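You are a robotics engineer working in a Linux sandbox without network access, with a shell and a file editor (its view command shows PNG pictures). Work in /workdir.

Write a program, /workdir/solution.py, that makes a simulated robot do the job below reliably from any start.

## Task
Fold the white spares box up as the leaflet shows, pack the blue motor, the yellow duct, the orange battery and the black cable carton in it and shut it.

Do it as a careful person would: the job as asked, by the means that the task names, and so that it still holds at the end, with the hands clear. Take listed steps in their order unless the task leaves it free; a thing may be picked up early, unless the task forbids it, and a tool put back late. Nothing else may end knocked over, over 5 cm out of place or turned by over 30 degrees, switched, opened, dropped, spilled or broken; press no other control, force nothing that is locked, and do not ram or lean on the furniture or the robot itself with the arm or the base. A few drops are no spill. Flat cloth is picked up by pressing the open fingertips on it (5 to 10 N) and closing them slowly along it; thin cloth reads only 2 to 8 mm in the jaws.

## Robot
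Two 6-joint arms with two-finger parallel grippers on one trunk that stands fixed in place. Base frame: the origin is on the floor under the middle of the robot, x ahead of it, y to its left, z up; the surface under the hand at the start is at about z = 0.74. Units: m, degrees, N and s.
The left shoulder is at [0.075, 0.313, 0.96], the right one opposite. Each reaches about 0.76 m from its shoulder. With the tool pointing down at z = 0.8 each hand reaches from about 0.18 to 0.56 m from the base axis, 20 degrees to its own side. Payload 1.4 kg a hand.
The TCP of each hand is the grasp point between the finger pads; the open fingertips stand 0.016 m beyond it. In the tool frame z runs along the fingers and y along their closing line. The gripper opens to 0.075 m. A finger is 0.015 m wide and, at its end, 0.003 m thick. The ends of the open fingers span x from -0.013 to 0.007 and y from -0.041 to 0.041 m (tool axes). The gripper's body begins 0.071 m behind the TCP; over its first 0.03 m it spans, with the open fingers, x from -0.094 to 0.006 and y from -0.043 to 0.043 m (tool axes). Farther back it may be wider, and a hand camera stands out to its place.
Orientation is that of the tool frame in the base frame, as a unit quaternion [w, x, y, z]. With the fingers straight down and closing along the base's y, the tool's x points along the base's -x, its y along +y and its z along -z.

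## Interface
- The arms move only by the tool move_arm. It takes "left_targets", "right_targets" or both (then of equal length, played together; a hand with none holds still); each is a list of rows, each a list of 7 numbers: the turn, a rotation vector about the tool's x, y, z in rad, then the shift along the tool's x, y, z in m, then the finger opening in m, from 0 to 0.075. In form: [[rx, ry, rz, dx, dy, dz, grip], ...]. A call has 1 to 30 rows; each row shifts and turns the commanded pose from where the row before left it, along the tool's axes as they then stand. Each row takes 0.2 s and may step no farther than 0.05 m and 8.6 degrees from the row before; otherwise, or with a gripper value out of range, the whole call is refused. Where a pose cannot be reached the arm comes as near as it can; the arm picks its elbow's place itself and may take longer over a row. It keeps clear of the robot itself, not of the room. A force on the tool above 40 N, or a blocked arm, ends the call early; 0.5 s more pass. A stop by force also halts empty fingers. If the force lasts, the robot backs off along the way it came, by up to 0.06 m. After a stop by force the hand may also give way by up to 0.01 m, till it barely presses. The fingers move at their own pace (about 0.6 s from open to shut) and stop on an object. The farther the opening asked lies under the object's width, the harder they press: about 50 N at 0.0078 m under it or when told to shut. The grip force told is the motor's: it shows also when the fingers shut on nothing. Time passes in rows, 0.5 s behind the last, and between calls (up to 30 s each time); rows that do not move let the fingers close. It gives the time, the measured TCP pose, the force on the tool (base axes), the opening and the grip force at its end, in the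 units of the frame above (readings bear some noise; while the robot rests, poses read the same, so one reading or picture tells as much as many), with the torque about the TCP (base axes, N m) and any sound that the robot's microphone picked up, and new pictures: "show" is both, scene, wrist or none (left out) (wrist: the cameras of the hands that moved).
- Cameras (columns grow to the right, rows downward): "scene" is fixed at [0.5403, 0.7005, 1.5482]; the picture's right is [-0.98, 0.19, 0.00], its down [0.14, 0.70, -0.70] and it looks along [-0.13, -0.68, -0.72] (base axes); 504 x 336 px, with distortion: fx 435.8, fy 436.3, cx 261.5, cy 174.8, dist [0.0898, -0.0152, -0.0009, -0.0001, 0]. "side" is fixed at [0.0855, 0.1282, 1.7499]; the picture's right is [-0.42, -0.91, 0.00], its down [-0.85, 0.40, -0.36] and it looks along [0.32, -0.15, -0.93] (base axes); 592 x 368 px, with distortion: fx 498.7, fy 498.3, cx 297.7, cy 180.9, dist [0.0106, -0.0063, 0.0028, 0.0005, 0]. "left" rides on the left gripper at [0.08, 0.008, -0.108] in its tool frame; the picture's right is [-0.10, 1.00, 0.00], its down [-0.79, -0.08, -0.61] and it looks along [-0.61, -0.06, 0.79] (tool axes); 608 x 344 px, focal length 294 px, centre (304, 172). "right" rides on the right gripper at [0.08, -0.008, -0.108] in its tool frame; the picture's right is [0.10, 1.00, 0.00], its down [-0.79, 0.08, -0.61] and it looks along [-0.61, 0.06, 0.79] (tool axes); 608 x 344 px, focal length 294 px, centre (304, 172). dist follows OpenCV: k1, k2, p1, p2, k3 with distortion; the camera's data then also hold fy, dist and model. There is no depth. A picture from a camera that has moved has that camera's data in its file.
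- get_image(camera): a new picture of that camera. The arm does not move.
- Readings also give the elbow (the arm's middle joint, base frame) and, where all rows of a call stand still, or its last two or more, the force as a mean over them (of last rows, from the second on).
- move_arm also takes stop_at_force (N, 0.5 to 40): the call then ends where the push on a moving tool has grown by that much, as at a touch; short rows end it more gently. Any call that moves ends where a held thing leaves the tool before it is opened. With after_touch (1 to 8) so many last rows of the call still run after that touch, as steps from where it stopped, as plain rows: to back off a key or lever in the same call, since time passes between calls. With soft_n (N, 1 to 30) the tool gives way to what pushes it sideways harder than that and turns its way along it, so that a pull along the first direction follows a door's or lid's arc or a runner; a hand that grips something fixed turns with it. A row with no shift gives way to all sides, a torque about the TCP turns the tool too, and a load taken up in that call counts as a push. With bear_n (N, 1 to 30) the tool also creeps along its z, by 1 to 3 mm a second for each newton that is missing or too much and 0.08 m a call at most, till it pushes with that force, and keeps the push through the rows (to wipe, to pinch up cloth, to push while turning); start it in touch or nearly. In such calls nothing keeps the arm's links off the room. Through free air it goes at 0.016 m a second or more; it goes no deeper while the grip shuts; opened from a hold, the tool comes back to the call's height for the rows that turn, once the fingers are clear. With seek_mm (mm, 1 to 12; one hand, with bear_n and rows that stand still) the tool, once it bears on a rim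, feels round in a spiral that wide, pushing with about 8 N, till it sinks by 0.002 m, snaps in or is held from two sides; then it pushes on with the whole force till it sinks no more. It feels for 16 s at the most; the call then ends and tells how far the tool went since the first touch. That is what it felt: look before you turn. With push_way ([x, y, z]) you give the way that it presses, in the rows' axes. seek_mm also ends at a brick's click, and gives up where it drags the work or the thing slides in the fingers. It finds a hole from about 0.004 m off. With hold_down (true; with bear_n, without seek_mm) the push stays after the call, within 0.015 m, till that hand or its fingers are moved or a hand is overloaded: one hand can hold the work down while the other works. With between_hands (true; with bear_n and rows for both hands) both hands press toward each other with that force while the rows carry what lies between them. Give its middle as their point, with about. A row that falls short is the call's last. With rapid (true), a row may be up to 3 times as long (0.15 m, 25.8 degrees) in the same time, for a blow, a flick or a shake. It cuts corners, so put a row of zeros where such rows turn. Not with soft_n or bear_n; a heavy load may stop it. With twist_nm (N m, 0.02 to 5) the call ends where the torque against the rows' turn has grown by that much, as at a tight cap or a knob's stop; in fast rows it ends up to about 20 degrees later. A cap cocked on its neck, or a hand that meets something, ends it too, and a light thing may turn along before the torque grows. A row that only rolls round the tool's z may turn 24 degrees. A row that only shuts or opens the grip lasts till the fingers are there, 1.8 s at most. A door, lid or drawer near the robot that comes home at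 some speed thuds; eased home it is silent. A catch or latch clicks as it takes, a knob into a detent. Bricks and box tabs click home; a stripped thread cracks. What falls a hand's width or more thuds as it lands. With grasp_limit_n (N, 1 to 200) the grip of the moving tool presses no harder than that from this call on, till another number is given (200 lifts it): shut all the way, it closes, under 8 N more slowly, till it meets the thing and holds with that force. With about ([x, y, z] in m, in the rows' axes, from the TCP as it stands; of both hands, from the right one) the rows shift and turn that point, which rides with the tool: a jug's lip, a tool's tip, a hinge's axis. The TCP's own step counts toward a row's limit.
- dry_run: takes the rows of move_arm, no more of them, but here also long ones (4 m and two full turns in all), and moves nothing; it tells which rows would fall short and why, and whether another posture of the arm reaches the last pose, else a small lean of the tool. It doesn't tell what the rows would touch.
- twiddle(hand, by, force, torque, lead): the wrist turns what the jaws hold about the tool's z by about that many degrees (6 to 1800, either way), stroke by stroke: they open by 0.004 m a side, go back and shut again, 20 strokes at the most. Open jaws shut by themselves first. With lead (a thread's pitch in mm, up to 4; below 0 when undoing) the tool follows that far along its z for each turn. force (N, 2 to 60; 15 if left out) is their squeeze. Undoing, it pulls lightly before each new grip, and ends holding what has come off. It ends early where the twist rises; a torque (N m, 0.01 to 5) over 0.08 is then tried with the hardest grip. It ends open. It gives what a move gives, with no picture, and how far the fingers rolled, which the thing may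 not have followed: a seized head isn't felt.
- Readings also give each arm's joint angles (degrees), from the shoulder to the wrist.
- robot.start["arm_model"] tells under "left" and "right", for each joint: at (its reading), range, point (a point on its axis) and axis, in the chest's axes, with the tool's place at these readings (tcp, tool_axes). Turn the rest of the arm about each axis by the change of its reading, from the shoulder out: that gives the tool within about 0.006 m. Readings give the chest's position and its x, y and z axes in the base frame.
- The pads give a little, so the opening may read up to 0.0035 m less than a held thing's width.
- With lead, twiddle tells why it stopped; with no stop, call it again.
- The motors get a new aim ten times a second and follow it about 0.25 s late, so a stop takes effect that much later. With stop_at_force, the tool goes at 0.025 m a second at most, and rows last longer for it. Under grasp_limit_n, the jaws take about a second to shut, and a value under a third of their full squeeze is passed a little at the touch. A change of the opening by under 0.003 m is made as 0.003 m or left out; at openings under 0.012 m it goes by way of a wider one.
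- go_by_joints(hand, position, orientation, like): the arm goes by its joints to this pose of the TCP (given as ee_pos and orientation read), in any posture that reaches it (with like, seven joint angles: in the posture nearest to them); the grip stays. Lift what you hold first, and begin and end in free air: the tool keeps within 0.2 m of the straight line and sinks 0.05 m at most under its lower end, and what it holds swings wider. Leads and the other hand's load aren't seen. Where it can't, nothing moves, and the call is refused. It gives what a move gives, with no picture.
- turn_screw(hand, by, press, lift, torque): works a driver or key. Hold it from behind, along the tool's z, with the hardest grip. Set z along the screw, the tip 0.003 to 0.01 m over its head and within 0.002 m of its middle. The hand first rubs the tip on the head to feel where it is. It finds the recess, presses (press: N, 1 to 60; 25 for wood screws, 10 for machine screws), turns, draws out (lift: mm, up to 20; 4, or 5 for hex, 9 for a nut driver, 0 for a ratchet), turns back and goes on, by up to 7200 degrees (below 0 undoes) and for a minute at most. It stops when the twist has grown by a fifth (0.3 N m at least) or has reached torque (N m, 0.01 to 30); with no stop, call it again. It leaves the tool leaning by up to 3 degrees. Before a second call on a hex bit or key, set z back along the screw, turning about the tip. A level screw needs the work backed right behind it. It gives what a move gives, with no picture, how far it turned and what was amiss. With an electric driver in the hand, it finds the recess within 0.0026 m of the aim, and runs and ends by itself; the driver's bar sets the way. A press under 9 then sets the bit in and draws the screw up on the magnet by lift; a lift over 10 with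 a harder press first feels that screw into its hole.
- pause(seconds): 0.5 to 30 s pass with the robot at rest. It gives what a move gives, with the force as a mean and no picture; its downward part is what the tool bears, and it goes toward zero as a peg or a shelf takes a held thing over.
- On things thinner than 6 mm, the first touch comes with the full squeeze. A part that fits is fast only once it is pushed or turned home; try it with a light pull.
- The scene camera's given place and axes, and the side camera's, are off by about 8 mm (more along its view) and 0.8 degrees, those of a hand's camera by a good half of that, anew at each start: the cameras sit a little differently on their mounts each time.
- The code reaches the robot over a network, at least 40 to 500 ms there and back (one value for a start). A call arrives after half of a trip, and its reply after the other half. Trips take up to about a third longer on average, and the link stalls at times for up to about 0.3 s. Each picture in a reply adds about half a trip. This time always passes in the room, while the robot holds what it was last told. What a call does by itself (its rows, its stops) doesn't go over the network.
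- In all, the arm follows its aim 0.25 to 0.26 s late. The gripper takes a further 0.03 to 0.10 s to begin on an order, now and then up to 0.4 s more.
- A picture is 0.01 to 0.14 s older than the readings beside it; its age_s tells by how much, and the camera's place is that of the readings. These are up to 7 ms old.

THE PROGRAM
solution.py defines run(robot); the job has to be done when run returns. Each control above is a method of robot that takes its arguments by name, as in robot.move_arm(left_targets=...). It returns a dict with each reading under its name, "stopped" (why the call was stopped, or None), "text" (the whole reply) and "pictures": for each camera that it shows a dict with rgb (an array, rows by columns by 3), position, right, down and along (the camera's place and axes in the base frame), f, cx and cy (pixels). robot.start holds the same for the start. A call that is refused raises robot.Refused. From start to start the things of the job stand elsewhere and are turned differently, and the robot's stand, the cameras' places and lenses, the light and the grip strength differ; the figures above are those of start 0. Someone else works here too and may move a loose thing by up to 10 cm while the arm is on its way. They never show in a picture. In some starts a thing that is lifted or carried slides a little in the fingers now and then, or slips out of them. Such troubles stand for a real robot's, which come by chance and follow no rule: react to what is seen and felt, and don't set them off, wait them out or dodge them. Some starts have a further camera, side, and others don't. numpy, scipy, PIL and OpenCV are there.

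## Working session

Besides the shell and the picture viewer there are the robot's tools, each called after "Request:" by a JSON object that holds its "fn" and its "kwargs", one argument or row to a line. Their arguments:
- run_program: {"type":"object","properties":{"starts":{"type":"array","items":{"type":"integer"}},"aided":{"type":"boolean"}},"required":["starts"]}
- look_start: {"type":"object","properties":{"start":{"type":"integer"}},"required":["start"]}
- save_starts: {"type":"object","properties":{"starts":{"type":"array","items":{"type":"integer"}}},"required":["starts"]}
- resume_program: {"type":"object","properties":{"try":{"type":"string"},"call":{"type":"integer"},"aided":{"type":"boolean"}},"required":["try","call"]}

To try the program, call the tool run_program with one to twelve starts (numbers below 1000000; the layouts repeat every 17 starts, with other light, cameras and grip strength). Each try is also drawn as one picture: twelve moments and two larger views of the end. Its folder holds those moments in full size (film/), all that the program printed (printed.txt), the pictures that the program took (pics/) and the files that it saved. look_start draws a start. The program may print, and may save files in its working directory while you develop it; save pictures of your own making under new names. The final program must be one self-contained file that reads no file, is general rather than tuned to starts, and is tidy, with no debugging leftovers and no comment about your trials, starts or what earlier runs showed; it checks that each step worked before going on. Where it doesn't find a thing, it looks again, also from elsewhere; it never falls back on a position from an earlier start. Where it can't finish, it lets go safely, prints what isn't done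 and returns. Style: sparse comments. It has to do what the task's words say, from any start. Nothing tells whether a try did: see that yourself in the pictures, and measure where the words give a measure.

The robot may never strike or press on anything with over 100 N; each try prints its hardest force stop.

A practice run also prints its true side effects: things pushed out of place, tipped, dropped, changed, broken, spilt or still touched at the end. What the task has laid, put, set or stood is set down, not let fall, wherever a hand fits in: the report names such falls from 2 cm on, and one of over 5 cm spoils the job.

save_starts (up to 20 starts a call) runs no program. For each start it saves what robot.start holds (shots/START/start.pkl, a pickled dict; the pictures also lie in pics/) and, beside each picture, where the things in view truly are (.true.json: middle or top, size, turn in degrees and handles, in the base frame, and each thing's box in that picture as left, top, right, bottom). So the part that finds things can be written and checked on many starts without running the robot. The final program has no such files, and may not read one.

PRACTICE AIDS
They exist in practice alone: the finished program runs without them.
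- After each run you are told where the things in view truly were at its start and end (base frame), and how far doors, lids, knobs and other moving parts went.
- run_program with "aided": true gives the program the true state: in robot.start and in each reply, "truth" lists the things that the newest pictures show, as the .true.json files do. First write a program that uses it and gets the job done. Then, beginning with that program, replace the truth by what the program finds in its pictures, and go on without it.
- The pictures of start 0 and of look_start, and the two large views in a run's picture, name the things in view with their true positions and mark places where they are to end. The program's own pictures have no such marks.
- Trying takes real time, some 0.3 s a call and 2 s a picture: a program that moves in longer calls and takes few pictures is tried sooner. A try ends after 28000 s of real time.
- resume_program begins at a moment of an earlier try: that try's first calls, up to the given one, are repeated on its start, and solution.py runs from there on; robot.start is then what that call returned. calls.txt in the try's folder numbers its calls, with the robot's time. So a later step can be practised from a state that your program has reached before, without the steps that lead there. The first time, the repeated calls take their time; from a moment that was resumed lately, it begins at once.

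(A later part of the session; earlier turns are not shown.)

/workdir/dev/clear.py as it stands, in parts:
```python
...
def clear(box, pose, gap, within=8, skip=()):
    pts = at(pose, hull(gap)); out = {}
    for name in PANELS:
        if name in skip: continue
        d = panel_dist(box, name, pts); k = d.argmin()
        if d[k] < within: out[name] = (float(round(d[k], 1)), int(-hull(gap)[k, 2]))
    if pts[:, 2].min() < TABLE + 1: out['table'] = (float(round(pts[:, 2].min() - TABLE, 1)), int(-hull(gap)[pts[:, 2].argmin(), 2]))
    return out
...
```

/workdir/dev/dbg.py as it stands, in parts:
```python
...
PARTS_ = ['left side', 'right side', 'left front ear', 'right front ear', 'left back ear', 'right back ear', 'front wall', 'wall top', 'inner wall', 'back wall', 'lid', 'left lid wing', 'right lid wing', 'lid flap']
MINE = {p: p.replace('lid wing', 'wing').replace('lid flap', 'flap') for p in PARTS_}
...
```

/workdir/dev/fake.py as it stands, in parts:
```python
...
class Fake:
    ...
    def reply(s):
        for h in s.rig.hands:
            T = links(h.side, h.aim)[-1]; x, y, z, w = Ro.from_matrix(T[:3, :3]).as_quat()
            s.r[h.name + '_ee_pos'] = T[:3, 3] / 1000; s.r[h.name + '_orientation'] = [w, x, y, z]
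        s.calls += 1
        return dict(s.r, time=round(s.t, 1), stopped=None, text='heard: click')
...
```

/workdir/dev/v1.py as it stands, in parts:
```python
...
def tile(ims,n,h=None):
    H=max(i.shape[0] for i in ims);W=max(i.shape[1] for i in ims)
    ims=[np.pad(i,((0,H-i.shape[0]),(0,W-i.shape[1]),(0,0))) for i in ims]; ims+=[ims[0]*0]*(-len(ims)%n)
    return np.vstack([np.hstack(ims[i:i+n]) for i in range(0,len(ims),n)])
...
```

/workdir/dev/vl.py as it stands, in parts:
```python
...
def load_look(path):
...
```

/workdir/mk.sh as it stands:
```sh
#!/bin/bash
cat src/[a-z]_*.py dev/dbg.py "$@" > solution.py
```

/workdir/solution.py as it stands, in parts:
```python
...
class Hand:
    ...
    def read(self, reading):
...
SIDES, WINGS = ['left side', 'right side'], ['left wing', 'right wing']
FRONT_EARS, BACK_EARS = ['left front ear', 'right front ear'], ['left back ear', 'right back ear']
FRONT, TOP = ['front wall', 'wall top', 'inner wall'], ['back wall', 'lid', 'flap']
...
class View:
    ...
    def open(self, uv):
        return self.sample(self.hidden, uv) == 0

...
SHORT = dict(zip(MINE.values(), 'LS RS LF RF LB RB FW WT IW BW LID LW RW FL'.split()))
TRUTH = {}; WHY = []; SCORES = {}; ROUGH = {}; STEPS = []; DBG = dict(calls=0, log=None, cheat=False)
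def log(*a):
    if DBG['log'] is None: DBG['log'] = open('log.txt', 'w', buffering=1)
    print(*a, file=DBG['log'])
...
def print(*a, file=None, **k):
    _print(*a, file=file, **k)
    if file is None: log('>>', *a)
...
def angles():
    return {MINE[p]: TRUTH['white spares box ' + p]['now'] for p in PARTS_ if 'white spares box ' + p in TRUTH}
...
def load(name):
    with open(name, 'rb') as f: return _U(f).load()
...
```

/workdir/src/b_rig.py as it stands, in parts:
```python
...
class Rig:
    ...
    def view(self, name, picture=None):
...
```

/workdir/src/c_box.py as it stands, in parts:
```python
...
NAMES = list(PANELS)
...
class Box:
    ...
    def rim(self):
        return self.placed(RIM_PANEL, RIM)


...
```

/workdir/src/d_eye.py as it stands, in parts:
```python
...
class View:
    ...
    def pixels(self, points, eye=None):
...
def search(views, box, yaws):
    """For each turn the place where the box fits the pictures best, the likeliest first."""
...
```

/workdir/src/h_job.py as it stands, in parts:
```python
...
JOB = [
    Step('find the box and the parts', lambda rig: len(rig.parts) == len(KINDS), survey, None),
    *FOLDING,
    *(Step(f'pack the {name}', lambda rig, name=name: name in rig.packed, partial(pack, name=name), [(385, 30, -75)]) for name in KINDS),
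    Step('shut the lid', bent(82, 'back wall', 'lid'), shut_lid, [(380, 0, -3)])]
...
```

```bash
cd /workdir && cat dev/feas.py | head -40; cat dev/vl.py; cat dev/e2.py; cat dev/sub.py
```

```text
import sys, inspect
argv = sys.argv[1:]; sys.argv = sys.argv[:1]
exec(open('/workdir/dev/fake.py').read().split("\nif __name__")[0])
COUNT = collections.Counter()
class Empty:
    apart = np.full(GRID.shape[:2], 500.); bare = np.ones(GRID.shape[:2], bool); near = 100; right = -600
    def bears(s, p, spare=8): return (p[..., 0] > s.near + spare) & (p[..., 1] > s.right + spare)
    def distance(s, p): return np.full(len(p), 500.)
def fresh(n=13):
    f = Fake(n); rig = RESUMED(f); fake_survey(rig); rig.room = Empty(); rig.parts = {}
    for h in rig.hands: h.goal = wide(h); h.q = h.aim = h.motors = h.joints(h.goal.pose)
    return rig
LAST = {}
_need = Rig.need
def need(self, ease, what):
    if ease < LAST.get('ease', 9):
        fr = [f for f in inspect.stack(0)[1:7] if f.function not in ('move', 'imagine', 'travel', 'close_in', 'lift', 'work', 'press', 'hold_front', 'pinch', 'release', 'haul')]
        LAST.update(ease=ease, what=f'{what[:18]}@{fr[0].function}:{fr[0].lineno}')
    _need(self, ease, what)
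S0 = {}
S1 = dict(zip(SIDES, (9, 9)))
S2 = dict.fromkeys(SIDES, 91) | dict.fromkeys(ears(SIDES[0]) + ears(SIDES[1]), -38)
S3 = S2 | dict.fromkeys(ears(SIDES[0]) + ears(SIDES[1]), 84)
S4 = S3 | {'front wall': 12}
S5 = S3 | dict(zip(FRONT, (89.4, 82, 97)))
S6 = S5 | {'back wall': 45, 'lid': 11}
S7 = S6 | {WINGS[0]: 90}
S8 = S7 | {WINGS[1]: 90}
S9 = S8 | {'back wall': 34, 'lid': 8, 'flap': 52}
def chart(rig, state, skill, ways, xs, ys, yaws, why=True):
    whys = collections.Counter()
    Rig.need = need if why else _need
    _print('      ' + '   '.join(f'yaw {a:<4d}'.ljust(2 * len(ys)) for a in yaws), ' ys', list(ys))
    for x in xs:
        row = []
        for a in yaws:
            cells = ''
            for y in ys:
                best, bw = -9, None
                for how in ways:
exec(open('/workdir/dev/v2.py').read().split("\nif __name__")[0])
def load_look(path):
    rig,packed,guess,box,truth=load(path); TRUTH.clear(); TRUTH.update(truth)
    views=[]
    for name,pic,arms in packed:
        for h,(q,g) in zip(rig.hands,arms): h.q,h.gap=q,g
        views.append(_view(rig,name,pic))
    true=None
    if 'white spares box' in TRUTH and hasattr(rig,'gauge'):
        true=true_box(); true=true.moved(rig.gauge@true.pose)
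    return rig,views,guess,box,true
def crop(view,box,zoom=2,size=(640,400)):
    uv=view.pixels(box.rim()); uv=uv[uv[:,0]>-1e3]; H,W=view.white.shape
    lo=np.clip(uv.min(0)-10,0,(W-40,H-40)).astype(int); hi=np.clip(uv.max(0)+10,lo+40,(W,H)).astype(int)
    z=min(size[0]/(hi[0]-lo[0]),size[1]/(hi[1]-lo[1]),4)
    I=view.rgb[...,::-1]*(1-0.3*view.hidden[...,None]*[0,1,1]); I=cv2.resize(np.uint8(I[lo[1]:hi[1],lo[0]:hi[0]]),None,fx=z,fy=z,interpolation=cv2.INTER_CUBIC)
    e=edges(view,box); s=support(view,box,2)[1]
    for u,k in zip(e.uv,s): cv2.circle(I,tuple(np.int32((u-lo+.5)*z)),1,(0,255,0) if k>0 else (0,0,255),-1)
    return I
if __name__=='__main__':
    rig,views,guess,box,true=load_look(sys.argv[1])
    b={'true':true,'est':box,'guess':guess}[sys.argv[2]]
    b=fitted_box(rig,views,b,(3,2)) if sys.argv[2]!='guess' else b
    cv2.imwrite('/workdir/v/a.png',tile([crop(v,b) for v in views],2))
    for name in sys.argv[3:]:
        name=next(k for k,v in SHORT.items() if v==name)
        for a in range(*SPANS[name.split()[-1]],10):
            m,c=credit(views,b.bent({name:a})); _print(a,round(m.sum()),round(m[NAMES.index(name)]),c[NAMES.index(name)],end=' | ')
        _print()
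def run(robot):
    rig = RESUMED(robot); DBG.update(trace='FW WT IW LS RS right', split=2)
    hand = rig.right
    off = at(inv(rig.box.pose), hand.touch())[1] + 55.8
    log('off', off)
    rig.box = rig.box.moved(rig.box.pose @ shift(0, off, 0))
    seat = rig.box.pose @ tool((0, -55.8, 6))
    log('open'); rig.squeeze(hand, 26)
    log('up'); rig.move({hand: [up(seat, 9, 26)]}, 60)
    NOTE(rig, 'up', felt(hand, rig.box.pose), hand.gap)
    for lim in (12, 18):
        rig.squeeze(hand, 0, lim); NOTE(rig, 'sq', felt(hand, rig.box.pose), hand.gap)
        if hand.gap < 10: break
    for down in (8, 14, 20, 28):
        rig.move({hand: [Way(seat, 0, -down * Z)]}, 40)
        NOTE(rig, 'latch', felt(hand, rig.box.pose), hand.gap)
        if 'click' in rig.heard: break
def sub(f,a,b,n=1):
    f='/workdir/src/'+f if '/' not in f else f
    s=open(f).read(); assert a in s,(f,a); open(f,'w').write(s.replace(a,b) if n==0 else s.replace(a,b,n))
```

```bash
cd /workdir && export OMP_NUM_THREADS=1 OPENBLAS_NUM_THREADS=1 && ./mk.sh && cat > dev/t1.py <<'EOF'
import sys,glob
exec(open('/workdir/solution.py').read())
for s in sys.argv[2:]:
    d=f'/workdir/runs/{sys.argv[1]}_start{s}'
    t14=[float(l.split()[1]) for l in open(d+'/log.txt') if 'stage 14' in l or 'stage 7 ' in l]
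    print('start',s,t14)
    fs=sorted(glob.glob(d+'/look_*.pkl')+glob.glob(d+'/peek_*.pkl'),key=lambda f:f[-11:])
    for f in fs:
        t=float(f[-11:-4])
        if t>t14[0] and t<t14[-1]+40:
            rig,views,guess,box,truth=load(f); TRUTH.clear(); TRUTH.update(truth); a=angles()
            print('  ',f[-16:-4],' '.join(f'{SHORT[n]} {a.get(n,np.nan):.0f}' for n in SIDES+BACK_EARS+TOP+WINGS))
EOF
python3 dev/t1.py 059 0 3 1 4 6 15
```

```text
start 0 [659.0, 1000.2]
   peek_00665.1 LS 91 RS 92 LB 91 RB 90 BW 45 LID 10 FL 2 LW 1 RW 1
   look_00683.7 LS 91 RS 92 LB 91 RB 90 BW 45 LID 10 FL 2 LW 1 RW 1
   peek_00692.1 LS 91 RS 92 LB 91 RB 90 BW 45 LID 10 FL 2 LW 1 RW 1
   look_00725.9 LS 91 RS 92 LB 90 RB 90 BW 42 LID 10 FL -1 LW 90 RW 1
   peek_00731.4 LS 91 RS 92 LB 90 RB 90 BW 42 LID 10 FL -1 LW 90 RW 1
   look_00748.2 LS 91 RS 92 LB 90 RB 90 BW 42 LID 10 FL -1 LW 90 RW 1
   peek_00753.1 LS 91 RS 92 LB 90 RB 90 BW 42 LID 10 FL -1 LW 90 RW 1
   look_00788.4 LS 91 RS 92 LB 90 RB 90 BW 39 LID 10 FL -1 LW 90 RW 91
   peek_00794.3 LS 91 RS 92 LB 90 RB 90 BW 39 LID 10 FL -1 LW 90 RW 91
   look_00813.4 LS 91 RS 92 LB 90 RB 90 BW 38 LID 8 FL -1 LW 90 RW 91
   peek_00817.9 LS 91 RS 92 LB 90 RB 90 BW 38 LID 8 FL -1 LW 90 RW 91
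   look_00848.2 LS 91 RS 92 LB 90 RB 90 BW 30 LID 8 FL 55 LW 90 RW 91
   peek_00853.0 LS 91 RS 92 LB 90 RB 90 BW 30 LID 8 FL 55 LW 90 RW 91
   look_00874.3 LS 91 RS 92 LB 90 RB 90 BW 32 LID 8 FL 55 LW 90 RW 91
   look_00917.0 LS 91 RS 92 LB 90 RB 90 BW 32 LID 8 FL 55 LW 90 RW 91
   peek_01003.0 LS 91 RS 92 LB 90 RB 90 BW 32 LID 8 FL 55 LW 90 RW 91
   look_01021.7 LS 91 RS 92 LB 90 RB 90 BW 33 LID 8 FL 55 LW 90 RW 91
   peek_01026.0 LS 91 RS 92 LB 90 RB 90 BW 33 LID 8 FL 55 LW 90 RW 91
start 3 [593.3, 947.8]
   peek_00599.2 LS 90 RS 92 LB 95 RB 95 BW 45 LID 10 FL 2 LW 1 RW 1
   look_00615.6 LS 90 RS 92 LB 95 RB 95 BW 44 LID 9 FL 1 LW 1 RW 1
   peek_00624.2 LS 90 RS 92 LB 95 RB 95 BW 44 LID 9 FL 1 LW 1 RW 1
   look_00661.7 LS 90 RS 92 LB 95 RB 95 BW 41 LID 9 FL -1 LW 90 RW 1
   peek_00667.1 LS 90 RS 92 LB 95 RB 95 BW 41 LID 9 FL -1 LW 90 RW 1
   look_00682.2 LS 90 RS 92 LB 95 RB 95 BW 41 LID 9 FL -1 LW 90 RW 1
   peek_00687.4 LS 90 RS 92 LB 95 RB 95 BW 41 LID 9 FL -1 LW 90 RW 1
   look_00722.5 LS 90 RS 92 LB 95 RB 95 BW 41 LID 9 FL -1 LW 90 RW 90
   peek_00728.4 LS 90 RS 92 LB 95 RB 95 BW 41 LID 9 FL -1 LW 90 RW 90
   look_00745.8 LS 90 RS 92 LB 95 RB 95 BW 41 LID 9 FL -1 LW 90 RW 90
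   peek_00750.4 LS 90 RS 92 LB 95 RB 95 BW 41 LID 9 FL -1 LW 90 RW 90
   look_00778.7 LS 90 RS 92 LB 95 RB 95 BW 34 LID 8 FL 54 LW 90 RW 90
   look_00786.6 LS 90 RS 92 LB 95 RB 95 BW 34 LID 8 FL 54 LW 90 RW 90
   peek_00813.2 LS 90 RS 92 LB 95 RB 95 BW 34 LID 8 FL 54 LW 90 RW 90
   look_00831.6 LS 90 RS 92 LB 95 RB 95 BW 35 LID 8 FL 54 LW 90 RW 90
   peek_00950.8 LS 90 RS 92 LB 95 RB 95 BW 35 LID 8 FL 54 LW 90 RW 90
   look_00972.1 LS 90 RS 92 LB 95 RB 95 BW 36 LID 8 FL 54 LW 90 RW 90
   peek_00976.5 LS 90 RS 92 LB 95 RB 95 BW 36 LID 8 FL 54 LW 90 RW 90
start 1 [651.7, 1008.9]
   peek_00658.3 LS 89 RS 89 LB 90 RB 91 BW 45 LID 8 FL 2 LW 0 RW 1
   look_00677.7 LS 89 RS 89 LB 90 RB 91 BW 44 LID 8 FL 2 LW 0 RW 1
   peek_00686.5 LS 89 RS 89 LB 90 RB 91 BW 44 LID 8 FL 2 LW 0 RW 1
   look_00723.0 LS 89 RS 89 LB 90 RB 91 BW 41 LID 8 FL -1 LW 92 RW 1
   peek_00729.3 LS 89 RS 89 LB 90 RB 91 BW 41 LID 8 FL -1 LW 92 RW 1
   look_00747.9 LS 89 RS 89 LB 90 RB 91 BW 40 LID 8 FL -1 LW 92 RW 1
   peek_00753.2 LS 89 RS 89 LB 90 RB 91 BW 40 LID 8 FL -1 LW 92 RW 1
   look_00787.9 LS 89 RS 89 LB 90 RB 91 BW 35 LID 7 FL -1 LW 92 RW 90
   peek_00794.5 LS 89 RS 89 LB 90 RB 91 BW 35 LID 7 FL -1 LW 92 RW 90
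   look_00813.7 LS 89 RS 89 LB 90 RB 91 BW 36 LID 7 FL -1 LW 92 RW 90
   peek_00818.6 LS 89 RS 89 LB 90 RB 91 BW 36 LID 7 FL -1 LW 92 RW 90
   look_00849.6 LS 89 RS 89 LB 90 RB 91 BW 25 LID 6 FL 54 LW 91 RW 90
   peek_00855.8 LS 89 RS 89 LB 90 RB 91 BW 25 LID 6 FL 54 LW 91 RW 90
   look_00876.4 LS 89 RS 89 LB 90 RB 91 BW 26 LID 6 FL 54 LW 91 RW 90
   look_00917.4 LS 89 RS 89 LB 90 RB 91 BW 26 LID 6 FL 54 LW 91 RW 90
   peek_01011.7 LS 89 RS 89 LB 90 RB 91 BW 26 LID 6 FL 54 LW 91 RW 90
   look_01030.6 LS 89 RS 89 LB 90 RB 91 BW 27 LID 5 FL 54 LW 91 RW 90
   peek_01034.4 LS 89 RS 89 LB 90 RB 91 BW 27 LID 5 FL 54 LW 91 RW 90
start 4 [864.4, 1265.7]
   peek_00876.0 LS 92 RS 92 LB 96 RB 96 BW 46 LID 9 FL 1 LW 1 RW 1
   look_00920.9 LS 92 RS 92 LB 96 RB 96 BW 42 LID 8 FL -1 LW 91 RW 1
   peek_00928.4 LS 92 RS 92 LB 96 RB 96 BW 42 LID 8 FL -1 LW 91 RW 1
   look_00953.7 LS 92 RS 92 LB 96 RB 96 BW 40 LID 7 FL -1 LW 91 RW 1
   peek_00961.0 LS 92 RS 92 LB 96 RB 96 BW 40 LID 7 FL -1 LW 91 RW 1
   look_01003.7 LS 92 RS 92 LB 96 RB 96 BW 38 LID 8 FL -1 LW 90 RW 92
   peek_01012.9 LS 92 RS 92 LB 96 RB 96 BW 38 LID 8 FL -1 LW 90 RW 92
   look_01037.9 LS 92 RS 92 LB 96 RB 95 BW 40 LID 8 FL -1 LW 90 RW 92
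   peek_01044.8 LS 92 RS 92 LB 96 RB 95 BW 40 LID 8 FL -1 LW 90 RW 92
   look_01082.0 LS 92 RS 92 LB 96 RB 95 BW 31 LID 6 FL 56 LW 90 RW 92
   peek_01089.5 LS 92 RS 92 LB 96 RB 95 BW 31 LID 6 FL 56 LW 90 RW 92
   look_01116.7 LS 92 RS 92 LB 96 RB 95 BW 33 LID 6 FL 56 LW 90 RW 92
   peek_01269.9 LS 92 RS 92 LB 96 RB 95 BW 33 LID 6 FL 56 LW 90 RW 92
   look_01296.2 LS 92 RS 92 LB 96 RB 95 BW 34 LID 6 FL 56 LW 90 RW 92
   peek_01302.0 LS 92 RS 92 LB 96 RB 95 BW 34 LID 6 FL 56 LW 90 RW 92
start 6 [628.5, 907.8]
   peek_00637.3 LS 91 RS 91 LB 96 RB 92 BW 45 LID 10 FL 2 LW 1 RW 1
   look_00671.0 LS 91 RS 91 LB 95 RB 92 BW 41 LID 10 FL -1 LW 89 RW 1
   peek_00675.1 LS 91 RS 91 LB 95 RB 92 BW 41 LID 10 FL -1 LW 89 RW 1
   look_00692.2 LS 91 RS 91 LB 95 RB 92 BW 41 LID 10 FL -1 LW 89 RW 1
   peek_00696.4 LS 91 RS 91 LB 95 RB 92 BW 41 LID 10 FL -1 LW 89 RW 1
   look_00730.2 LS 91 RS 91 LB 95 RB 92 BW 39 LID 10 FL -1 LW 89 RW 91
   peek_00736.5 LS 91 RS 91 LB 95 RB 92 BW 39 LID 10 FL -1 LW 89 RW 91
   look_00753.1 LS 91 RS 91 LB 95 RB 92 BW 39 LID 9 FL -1 LW 89 RW 91
   peek_00757.1 LS 91 RS 91 LB 95 RB 92 BW 39 LID 9 FL -1 LW 89 RW 91
   look_00782.2 LS 91 RS 91 LB 95 RB 92 BW 32 LID 8 FL 54 LW 89 RW 91
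   peek_00786.8 LS 91 RS 91 LB 95 RB 92 BW 32 LID 8 FL 54 LW 89 RW 91
   look_00805.1 LS 91 RS 91 LB 95 RB 92 BW 37 LID 8 FL 54 LW 89 RW 91
   peek_00910.3 LS 91 RS 91 LB 95 RB 92 BW 37 LID 8 FL 54 LW 89 RW 91
   look_00928.8 LS 91 RS 91 LB 95 RB 92 BW 36 LID 8 FL 54 LW 89 RW 91
   peek_00933.0 LS 91 RS 91 LB 95 RB 92 BW 36 LID 8 FL 54 LW 89 RW 91
start 15 [786.1, 1124.2]
   peek_00796.1 LS 91 RS 91 LB 96 RB 92 BW 44 LID 8 FL 2 LW 1 RW 1
   look_00838.6 LS 91 RS 91 LB 96 RB 92 BW 42 LID 8 FL -1 LW 90 RW 1
   peek_00844.0 LS 91 RS 91 LB 96 RB 92 BW 42 LID 8 FL -1 LW 90 RW 1
   look_00864.4 LS 91 RS 91 LB 96 RB 92 BW 42 LID 8 FL -1 LW 90 RW 1
   peek_00870.2 LS 91 RS 91 LB 96 RB 92 BW 42 LID 8 FL -1 LW 90 RW 1
   look_00907.5 LS 91 RS 91 LB 96 RB 92 BW 40 LID 8 FL -1 LW 90 RW 90
   peek_00915.0 LS 91 RS 91 LB 96 RB 92 BW 40 LID 8 FL -1 LW 90 RW 90
   look_00934.4 LS 91 RS 91 LB 96 RB 92 BW 40 LID 8 FL -1 LW 90 RW 90
   peek_00939.7 LS 91 RS 91 LB 96 RB 92 BW 40 LID 8 FL -1 LW 90 RW 90
   look_00969.3 LS 91 RS 91 LB 96 RB 92 BW 31 LID 6 FL 54 LW 90 RW 90
   peek_00975.0 LS 91 RS 91 LB 96 RB 92 BW 31 LID 6 FL 54 LW 90 RW 90
   look_00997.4 LS 91 RS 91 LB 96 RB 92 BW 33 LID 6 FL 54 LW 90 RW 90
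   peek_01127.5 LS 91 RS 91 LB 96 RB 92 BW 33 LID 6 FL 54 LW 90 RW 90
   look_01150.6 LS 91 RS 91 LB 96 RB 92 BW 34 LID 7 FL 54 LW 90 RW 90
   peek_01155.1 LS 91 RS 91 LB 96 RB 92 BW 34 LID 7 FL 54 LW 90 RW 90
```

```bash
cd /workdir && python3 -c "import mujoco" 2>&1 | tail -1; cat > dev/mark.py <<'EOF'
import sys,re,glob
d=glob.glob('/workdir/runs/'+sys.argv[1])[0]
ts=sorted(float(f.split('state_')[1].split('_')[0]) for f in glob.glob(d+'/state_*'))
L=open(d+'/calls.txt').read().splitlines()
for want in map(float,sys.argv[2:]):
    t=min(ts,key=lambda t:abs(t-want))
    print(t,[l[:60] for l in L if re.search(r'\b%s\b'%re.escape('%.1f'%t),l[:60])][:2])
EOF
head -3 runs/059_start0/calls.txt | cut -c1-150; python3 dev/mark.py 059_start0 659 1021.7; python3 dev/mark.py 059_start1 1030.6; python3 dev/mark.py 059_start4 1296.2; python3 dev/mark.py 059_start3 593.3 972.1; cat dev/e.py
```

```text
1 3.0 s move_arm
2 3.1 s get_image
3 3.4 s get_image
659.0 ['475 659.0 s pause']
1021.7 ['792 1021.7 s pause']
1030.6 ['777 1030.6 s pause']
1296.2 ['805 1296.2 s pause']
593.3 ['409 593.3 s pause']
972.1 ['720 972.1 s pause']
DBG.update(cheat=True)
_rf = latch
def latch(rig, *a):
    if not rig.rehearsing: DBG.update(trace='LS RS LB RB FW WT IW right', split=3)
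    _rf(rig, *a)
    DBG.update(trace='', split=0)
```

```bash
cd /workdir && export OMP_NUM_THREADS=1 OPENBLAS_NUM_THREADS=1 && cat > dev/raw.py <<'EOF'
exec(open('/workdir/dev/vl.py').read().split("\nif __name__")[0])
def plain(view,box,size=(640,420),pad=25):
    uv=view.pixels(box.rim()); uv=uv[uv[:,0]>-1e3]; H,W=view.white.shape
    lo=np.clip(uv.min(0)-pad,0,(W-40,H-40)).astype(int); hi=np.clip(uv.max(0)+pad,lo+40,(W,H)).astype(int)
    z=min(size[0]/(hi[0]-lo[0]),size[1]/(hi[1]-lo[1]),5)
    return cv2.resize(np.uint8(view.rgb[lo[1]:hi[1],lo[0]:hi[0],::-1]),None,fx=z,fy=z,interpolation=cv2.INTER_CUBIC)
if __name__=='__main__':
    out=[]
    for f in sys.argv[1:]:
        rig,views,guess,box,true=load_look(f); out+=[plain(v,true or box) for v in views]
    cv2.imwrite('/workdir/v/a.png',tile(out,2))
EOF
python3 dev/raw.py runs/059_start0/look_01021.7.pkl
```

```text
(no output)
```

View /workdir/v/a.png

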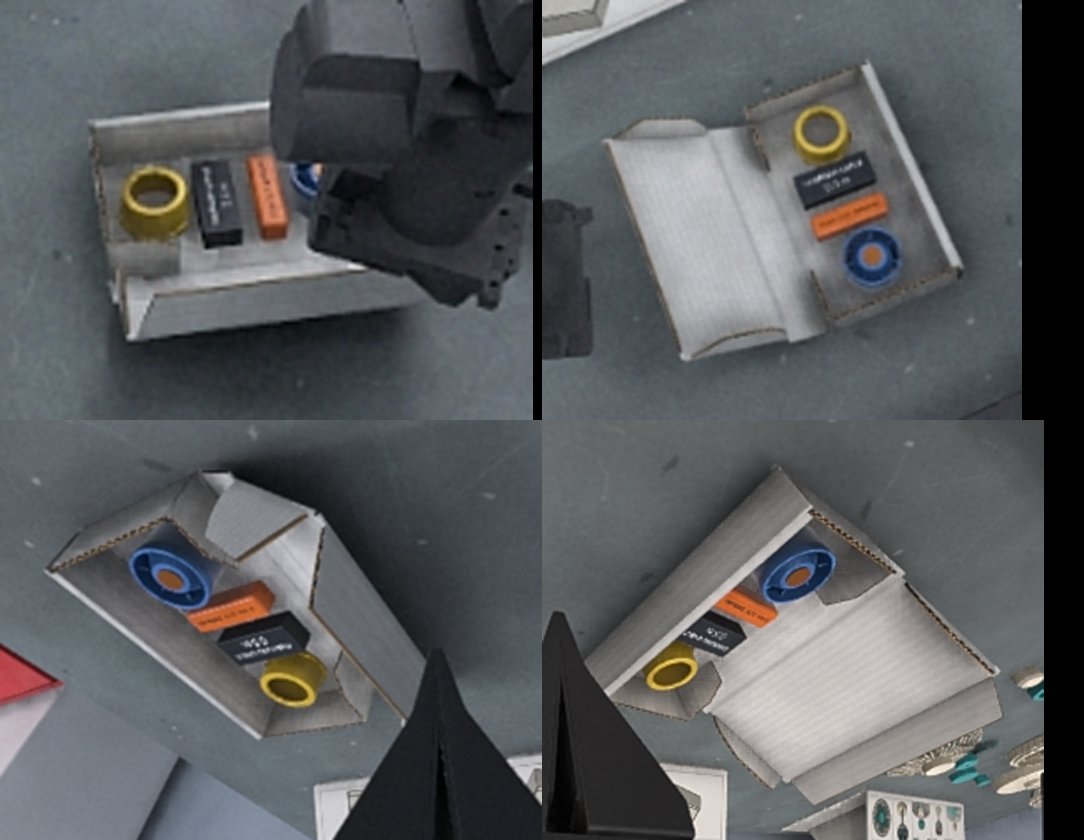

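```bash
cd /workdir && export OMP_NUM_THREADS=1 && cat > dev/snap.py <<'EOF'

def SNAP(rig, label):
    if rig.rehearsing: return
    out = []
    for name in (*rig.eyes, 'left', 'right'):
        v = rig.view(name); uv = v.pixels(rig.box.rim()); uv = uv[uv[:, 0] > -1e3]; H, W = v.white.shape
        lo = np.clip(uv.min(0) - 25, 0, (W - 40, H - 40)).astype(int); hi = np.clip(uv.max(0) + 25, lo + 40, (W, H)).astype(int)
        z = min(600 / (hi[0] - lo[0]), 380 / (hi[1] - lo[1]), 5)
        I = cv2.resize(np.uint8(v.rgb[lo[1]:hi[1], lo[0]:hi[0], ::-1]), None, fx=z, fy=z, interpolation=cv2.INTER_CUBIC)
        T = np.zeros((380, 600, 3), np.uint8); T[:I.shape[0], :I.shape[1]] = I[:380, :600]; out.append(T)
    out += [0 * out[0]] * (len(out) % 2)
    cv2.imwrite(f'snap_{label}.png', np.vstack([np.hstack(out[i:i + 2]) for i in range(0, len(out), 2)]))
    a = angles(); log('  snap', label, *[f'{SHORT[n]}={a[n]:.0f}' + '?' * (TRUTH['white spares box ' + next(p for p in PARTS_ if MINE[p] == n)]['when'] < rig.reply['time']) for n in NAMES if n in a])
EOF
cat > dev/e.py <<'EOF'
DBG.update(most=1)
_NOTE = NOTE
def NOTE(rig, label, *v):
    _NOTE(rig, label, *v)
    if label == 'over' and not rig.rehearsing: SNAP(rig, 'over')
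_rf = shut_lid
def shut_lid(rig, *a):
    if not rig.rehearsing: DBG.update(trace='LS RS LB RB BW LID LW RW FL left right', split=3)
    _rf(rig, *a)
    DBG.update(trace='', split=0)
JOB[-1] = JOB[-1]._replace(skill=shut_lid)
EOF
./mk.sh dev/snap.py dev/e.py
```

```text
(no output)
```

Request:
{"fn": "resume_program", "kwargs": {
  "try": "059_start0",
  "call": 792,
  "aided": true
}}

```text
start 0: the program ran to its end; ended at 1077 s after 49 calls; force stops 5, the hardest at 41 N; side effects: none; picture: runs/060_start0/film.png
truly, at the start (base frame, m): white spares box middle [0.442, 0.069, 0.741], turned 101.0 degrees; blue motor middle [0.34, 0.307, 0.754], turned -18.0 degrees; white spares box inside top [0.44, 0.069, 0.743], turned 101.0 degrees; yellow duct middle [0.546, 0.265, 0.753], turned 122.0 degrees; orange battery middle [0.26, -0.199, 0.75], turned -120.0 degrees; black cable carton middle [0.348, -0.211, 0.749], turned -78.0 degrees; white spares box left lid wing middle [0.309, -0.071, 0.741], turned to 0.0 degrees (shut 90.0, open 0.0); white spares box left back ear middle [0.387, -0.066, 0.741], turned to 0.0 degrees (shut 90.0, open 0.0); spinner nut middle [0.315, 0.505, 0.749], turned -90.0 degrees; white spares box left side middle [0.465, -0.051, 0.741], turned to 0.0 degrees (shut 90.0, open 0.0); white spares box lid middle [0.29, 0.04, 0.741], turned to -0.0 degrees (shut 90.0, open 0.0); white spares box lid flap middle [0.221, 0.026, 0.741], turned to 0.0 degrees (shut 90.0, open 0.0); guard ring nut middle [0.31, 0.585, 0.746], turned -90.0 degrees; white spares box back wall middle [0.363, 0.054, 0.741], turned to -0.0 degrees (shut 90.0, open 0.0); desk fan motor middle [0.31, 0.67, 0.778], turned -90.0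 degrees; white spares box left front ear middle [0.545, -0.035, 0.741], turned to -0.0 degrees (shut 90.0, open 0.0)
truly, at the end (base frame, m): white spares box middle [0.379, 0.009, 0.741], turned -3.0 degrees; blue motor middle [0.32, 0.023, 0.757], turned -23.0 degrees; white spares box inside top [0.379, 0.011, 0.743], turned -3.0 degrees; yellow duct middle [0.445, 0.013, 0.756], turned 126.0 degrees; orange battery middle [0.364, 0.022, 0.753], turned -92.0 degrees; black cable carton middle [0.401, 0.015, 0.752], turned -92.0 degrees; white spares box lid flap middle [0.376, -0.05, 0.809], turned to -16.0 degrees (shut 90.0, open 0.0); white spares box back wall middle [0.382, 0.07, 0.762], turned to 85.8 degrees (shut 90.0, open 0.0); white spares box wall top middle [0.376, -0.047, 0.783], turned to 85.7 degrees (shut 90.0, open 0.0); white spares box front wall middle [0.376, -0.05, 0.762], turned to 89.3 degrees (shut 90.0, open 0.0); white spares box lid middle [0.38, 0.018, 0.792], turned to 84.0 degrees (shut 90.0, open 0.0); white spares box left lid wing middle [0.282, 0.018, 0.778], turned to 88.3 degrees (shut 90.0, open 0.0); white spares box left side middle [0.278, 0.014, 0.762], turned to 91.3 degrees (shut 90.0, open 0.0); white spares box right lid wing middle [0.477, 0.008, 0.778], turned to 88.5 degrees (shut 90.0, open 0.0); spinner nut middle [0.315, 0.505, 0.749], turned -90.0 degrees; white spares box right side middle [0.48, 0.004, 0.762], turned to 91.5 degrees (shut 90.0, open 0.0)
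truly, parts that move: white spares box left lid wing turns from 90 (shut) to 0 (open) degrees: 0 at the start, 0 to 157.4 on the way, 88.3 at the end; white spares box left back ear turns from 90 (shut) to 0 (open) degrees: 0 at the start, -74.2 to 158.8 on the way, 89.3 at the end; white spares box left side turns from 90 (shut) to 0 (open) degrees: 0 at the start, -0.1 to 159.4 on the way, 91.3 at the end; white spares box lid turns from 90 (shut) to 0 (open) degrees: -0 at the start, -0.2 to 97.1 on the way, 84 at the end; white spares box lid flap turns from 90 (shut) to 0 (open) degrees: 0 at the start, -69.3 to 110.4 on the way, -16 at the end; white spares box back wall turns from 90 (shut) to 0 (open) degrees: -0 at the start, -2 to 90.7 on the way, 85.8 at the end; white spares box left front ear turns from 90 (shut) to 0 (open) degrees: -0 at the start, -74.2 to 162.1 on the way, 89.5 at the end; white spares box right back ear turns from 90 (shut) to 0 (open) degrees: 0 at the start, -76.2 to 158.7 on the way, 89.3 at the end
debug stop
```

```bash
cd /workdir; cut -c1-170 runs/060*/log.txt | head -90
```

```text
== 1021.7 stage 14 shut the lid | cpu 2
  1021.7 shut the lid 1
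      1023.1 [385, 5, 741] -2.0 0 BW=33 LID=8 LW=90 RW=91 FL=55 [-0.2  0.2  1.9] [-0.   0.3  0.6]
      1025.2 [385, 5, 741] -2.0 0 LS=91 LID=8 LW=90 RW=91 FL=55 [-0.1 -0.3  0.9] [-0.   1.  -0.5]
      1026.3 [385, 5, 741] -2.0 0 LS=91 LID=8 LW=90 RW=91 FL=55 [-0.1  0.5  1.5] [-0.1  0.7  0.3]
      1028.6 [385, 5, 741] -2.0 0 LS=91 RS=92 LB=90 LID=8 LW=90 RW=91 FL=55 [ 0.2 -0.7 -0.1] [-0.6 -0.5  0.6]
      1029.7 [385, 6, 741] -2.0 0 LS=91 RS=92 BW=33 LID=8 LW=90 RW=91 FL=55 [-0.5 -2.  -1.7] [ 0.5  1.2 -1. ]
      1031.0 [385, 6, 741] -2.0 0 LS=91 RS=92 BW=50 LID=10 LW=90 RW=91 FL=55 [-0.2 -0.2  0.8] [ 0.4  1.  -0.8]
      1032.2 [385, 6, 741] -2.0 0 LS=91 RS=92 BW=72 LID=14 LW=90 RW=91 FL=55 [-0.2 -0.4 -0.1] [ 0.4  1.  -0.8]
      1033.5 [385, 6, 742] -2.0 0 LS=91 LB=90 BW=91 LID=19 LW=90 RW=91 FL=55 [-0.1 -2.4 -2.1] [ 0.5  0.9 -0.6]
      1034.8 [386, 6, 741] -3.0 0 LB=90 RB=90 BW=91 LID=40 LW=90 RW=91 FL=55 [ 0.2 -1.2 -2.2] [ 0.2  0.7 -0.5]
      1036.2 [385, 6, 741] -2.0 0 LB=90 RB=90 BW=91 LID=47 LW=90 RW=91 FL=55 [ 0.7 -4.8 -7.5] [ 0.3  1.1 -0.6]
      1037.2 [385, 6, 741] -2.0 0 LB=91 RB=91 BW=91 LID=57 LW=90 RW=91 FL=55 [  0.3  -4.7 -10. ] [ 0.3  0.9 -0.5]
  1037.2 over [  0.  -57.5  82.6]
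  snap over LS=91 RS=92? LF=90? RF=90? LB=91 RB=91 FW=89 WT=83 IW=96 BW=91 LID=57 LW=90 RW=91 FL=55
      1039.6 [385, 5, 741] -2.0 0 RS=92 LB=91 RB=91 BW=91 LID=56 LW=90 RW=91 FL=55 [ 1. -5. -8.] [-0.1  0.  -0.5]
      1040.5 [385, 5, 741] -2.0 0 RS=92 LB=91 RB=91 BW=91 LID=54 LW=90 RW=91 FL=55 [ 1.1 -4.4 -7.3] [-0.2 -0.7 -0.1]
      1041.8 [385, -2, 741] -3.0 0 RS=92 LB=91 RB=91 BW=91 LID=55 LW=90 RW=91 FL=55 [ 0.4 -4.4 -8.2] [ 0.3  1.8 -1.3]
      1042.6 [385, -2, 741] -3.0 0 RS=92 LB=91 RB=91 BW=91 LID=55 LW=90 RW=91 FL=55 [ 0.3 -5.  -9.4] [ 0.2  1.5 -0.7]
  1042.6 tuck [  1.1 -61.5  82.6] [-1.7 17.5 45.4]
      1043.9 [385, -2, 741] -3.0 0 RS=92 LB=91 RB=91 BW=91 LID=56 LW=90 RW=91 FL=62 [  0.3  -8.6 -10.5] [ 0.3  7.6 -2.4]
  1043.9 tuck [  0.6 -61.8  82.8] [-2.9 10.5 45.4]
      1045.2 [385, -3, 741] -3.0 0 RS=92 LB=91 RB=91 BW=91 LID=55 LW=90 RW=91 FL=68 [  0.1 -12.7 -12.3] [ 1.  15.5 -3. ]
      1046.1 [385, -2, 741] -3.0 0 RS=92 LB=91 RB=91 BW=91 LID=54 LW=90 RW=91 FL=68 [  0.1 -14.1 -12.7] [ 1.1 18.  -3.4]
  1046.1 tuck [  0.6 -61.1  84.4] [-3.8  8.8 45.6]
      1047.3 [385, -2, 741] -3.0 0 RS=92 LB=91 RB=91 BW=91 LID=54 LW=90 RW=91 FL=68 [  0.1 -13.6 -12.2] [  1.5  18.9 -11.7]
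      1048.7 [385, -2, 741] -3.0 0 RS=92 LB=91 RB=91 BW=91 LID=55 LW=90 RW=91 FL=67 [ -0.  -16.  -23.4] [  1.5  19.1 -11.7]
  1048.7 push [  0.4 -61.   82.6] [-2.1  9.8 43.2]
      1050.1 [385, -2, 741] -3.0 0 RS=92 LB=90 RB=90 BW=82 LID=68 LW=90 RW=91 FL=48 [ -0.1 -16.4 -31.2] [  1.6  19.4 -12. ]
  1050.1 push [  0.  -58.6  76.5] [-2.2 11.3 42.4]
      1051.4 [385, -2, 741] -3.0 0 RS=92 LB=89 RB=89 BW=82 LID=69 LW=90 RW=90 FL=46 [ -0.2 -14.6 -37.8] [  1.7  19.8 -12.2]
  1051.4 push [ -1.6 -59.1  71.4] [-2.2 12.  42.2]
  ! stopped 1052.7 stopped in row 2 (left hand): the force on the tool passed its limit at 40 N (the readings are from after the stop); the
      1052.7 [381, 2, 741] -3.0 0 LS=91 LB=90 RB=90 BW=89 LID=67 LW=89 RW=90 FL=41 [ -0.6 -15.1 -47.7] [  2.2  22.8 -13.7]
  ! stopped 1055.9 stopped in row 11 (left hand): the force on the tool passed its limit at 41 N (the readings are from after the stop); th
      1055.9 [377, 9, 741] -3.0 0 LS=91 LB=89 RB=89 BW=85 LID=80 LW=89 RW=89 FL=23 [  0.1 -12.8 -41.1] [ 1.2 18.3 -6.8]
  ! stopped 1058.9 stopped in row 11 (left hand): the force on the tool passed its limit at 41 N (the readings are from after the stop); th
      1058.9 [373, 12, 741] -3.0 0 LS=91 LB=89 RB=89 BW=86 LID=81 LW=89 RW=89 FL=25 [ -0.1 -12.9 -41.4] [-0.2 13.6 -0.3]
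      1061.8 [374, 14, 741] -3.0 0 LS=91 LB=89 RB=90 BW=88 LID=94 LW=88 RW=88 FL=-59 [ -0.7  -8.4 -31.2] [-0.7 10.6 -0.2]
  1061.8 push [-19.5 -52.   34.7] [ 3.4  9.5 19.6]
      1063.1 [374, 14, 741] -3.0 0 LS=91 LB=89 RB=89 BW=87 LID=97 LW=88 RW=88 FL=-69 [  1.   -2.4 -10. ] [-0.8  2.4  2.2]
      1063.9 [374, 14, 741] -3.0 0 LS=91 LB=89 RB=89 BW=87 LID=97 LW=88 RW=88 FL=-68 [ 1.6 -0.6 -3.8] [-0.8 -0.9  3.5]
      1065.2 [374, 14, 741] -3.0 0 LS=91 LB=89 RB=89 BW=87 LID=97 LW=88 RW=88 FL=-68 [ 0.7 -0.2 -7.6] [-0.9 -3.1  0.1]
      1066.3 [374, 14, 741] -3.0 0 LS=91 LB=89 RB=89 BW=87 LID=97 LW=88 RW=88 FL=-69 [  1.    0.3 -12.1] [-0.9 -3.   0.1]
  1066.3 home [-16.8 -53.5  37.1]
      1067.6 [377, 10, 741] -3.0 0 LS=91 LB=89 RB=89 BW=87 LID=92 LW=88 RW=88 FL=-23 [1.2 1.7 6.3] [-0.9 -3.   0.1]
      1068.8 [379, 9, 741] -3.0 0 RS=92 LB=89 RB=89 BW=86 LID=84 LW=88 RW=88 FL=-16 [-0.8  2.6 10.6] [-0.9 -2.9 -0. ]
      1070.2 [379, 9, 741] -3.0 0 RS=92 LB=89 RB=89 BW=86 LID=84 LW=88 RW=88 FL=-16 [-1.   2.8 10.9] [-0.9 -2.8 -0.3]
      1072.0 [379, 9, 741] -3.0 0 LS=91 LB=89 RB=89 BW=86 LID=84 LW=88 RW=88 FL=-16 [-1.6  1.7 10. ] [-0.3 -2.1 -2.2]
      1073.8 [379, 9, 741] -3.0 0 LS=91 LB=89 RB=89 BW=86 LID=84 LW=88 RW=88 FL=-16 [-2.8  2.  11.6] [-0.9 -3.3  1. ]
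      1075.2 [379, 9, 741] -3.0 0 LS=91 LB=89 RB=89 BW=86 LID=84 LW=88 RW=88 FL=-16 [-3.3  2.  12.1] [-1.  -3.3  1.3]
      1076.4 [379, 9, 741] -3.0 0 LS=91 LB=89 RB=89 BW=86 LID=84 LW=88 RW=88 FL=-16 [-3.3  2.1 12.2] [-1.  -3.3  1.3]
  1076.4 look [374.2   2.2  -3.7] share 0.68 off [ 2.2 -2.3  0. ] WT 82/86 IW 97/93 BW 85/86 LID 85/84 FL -15/-16
>> debug stop
```

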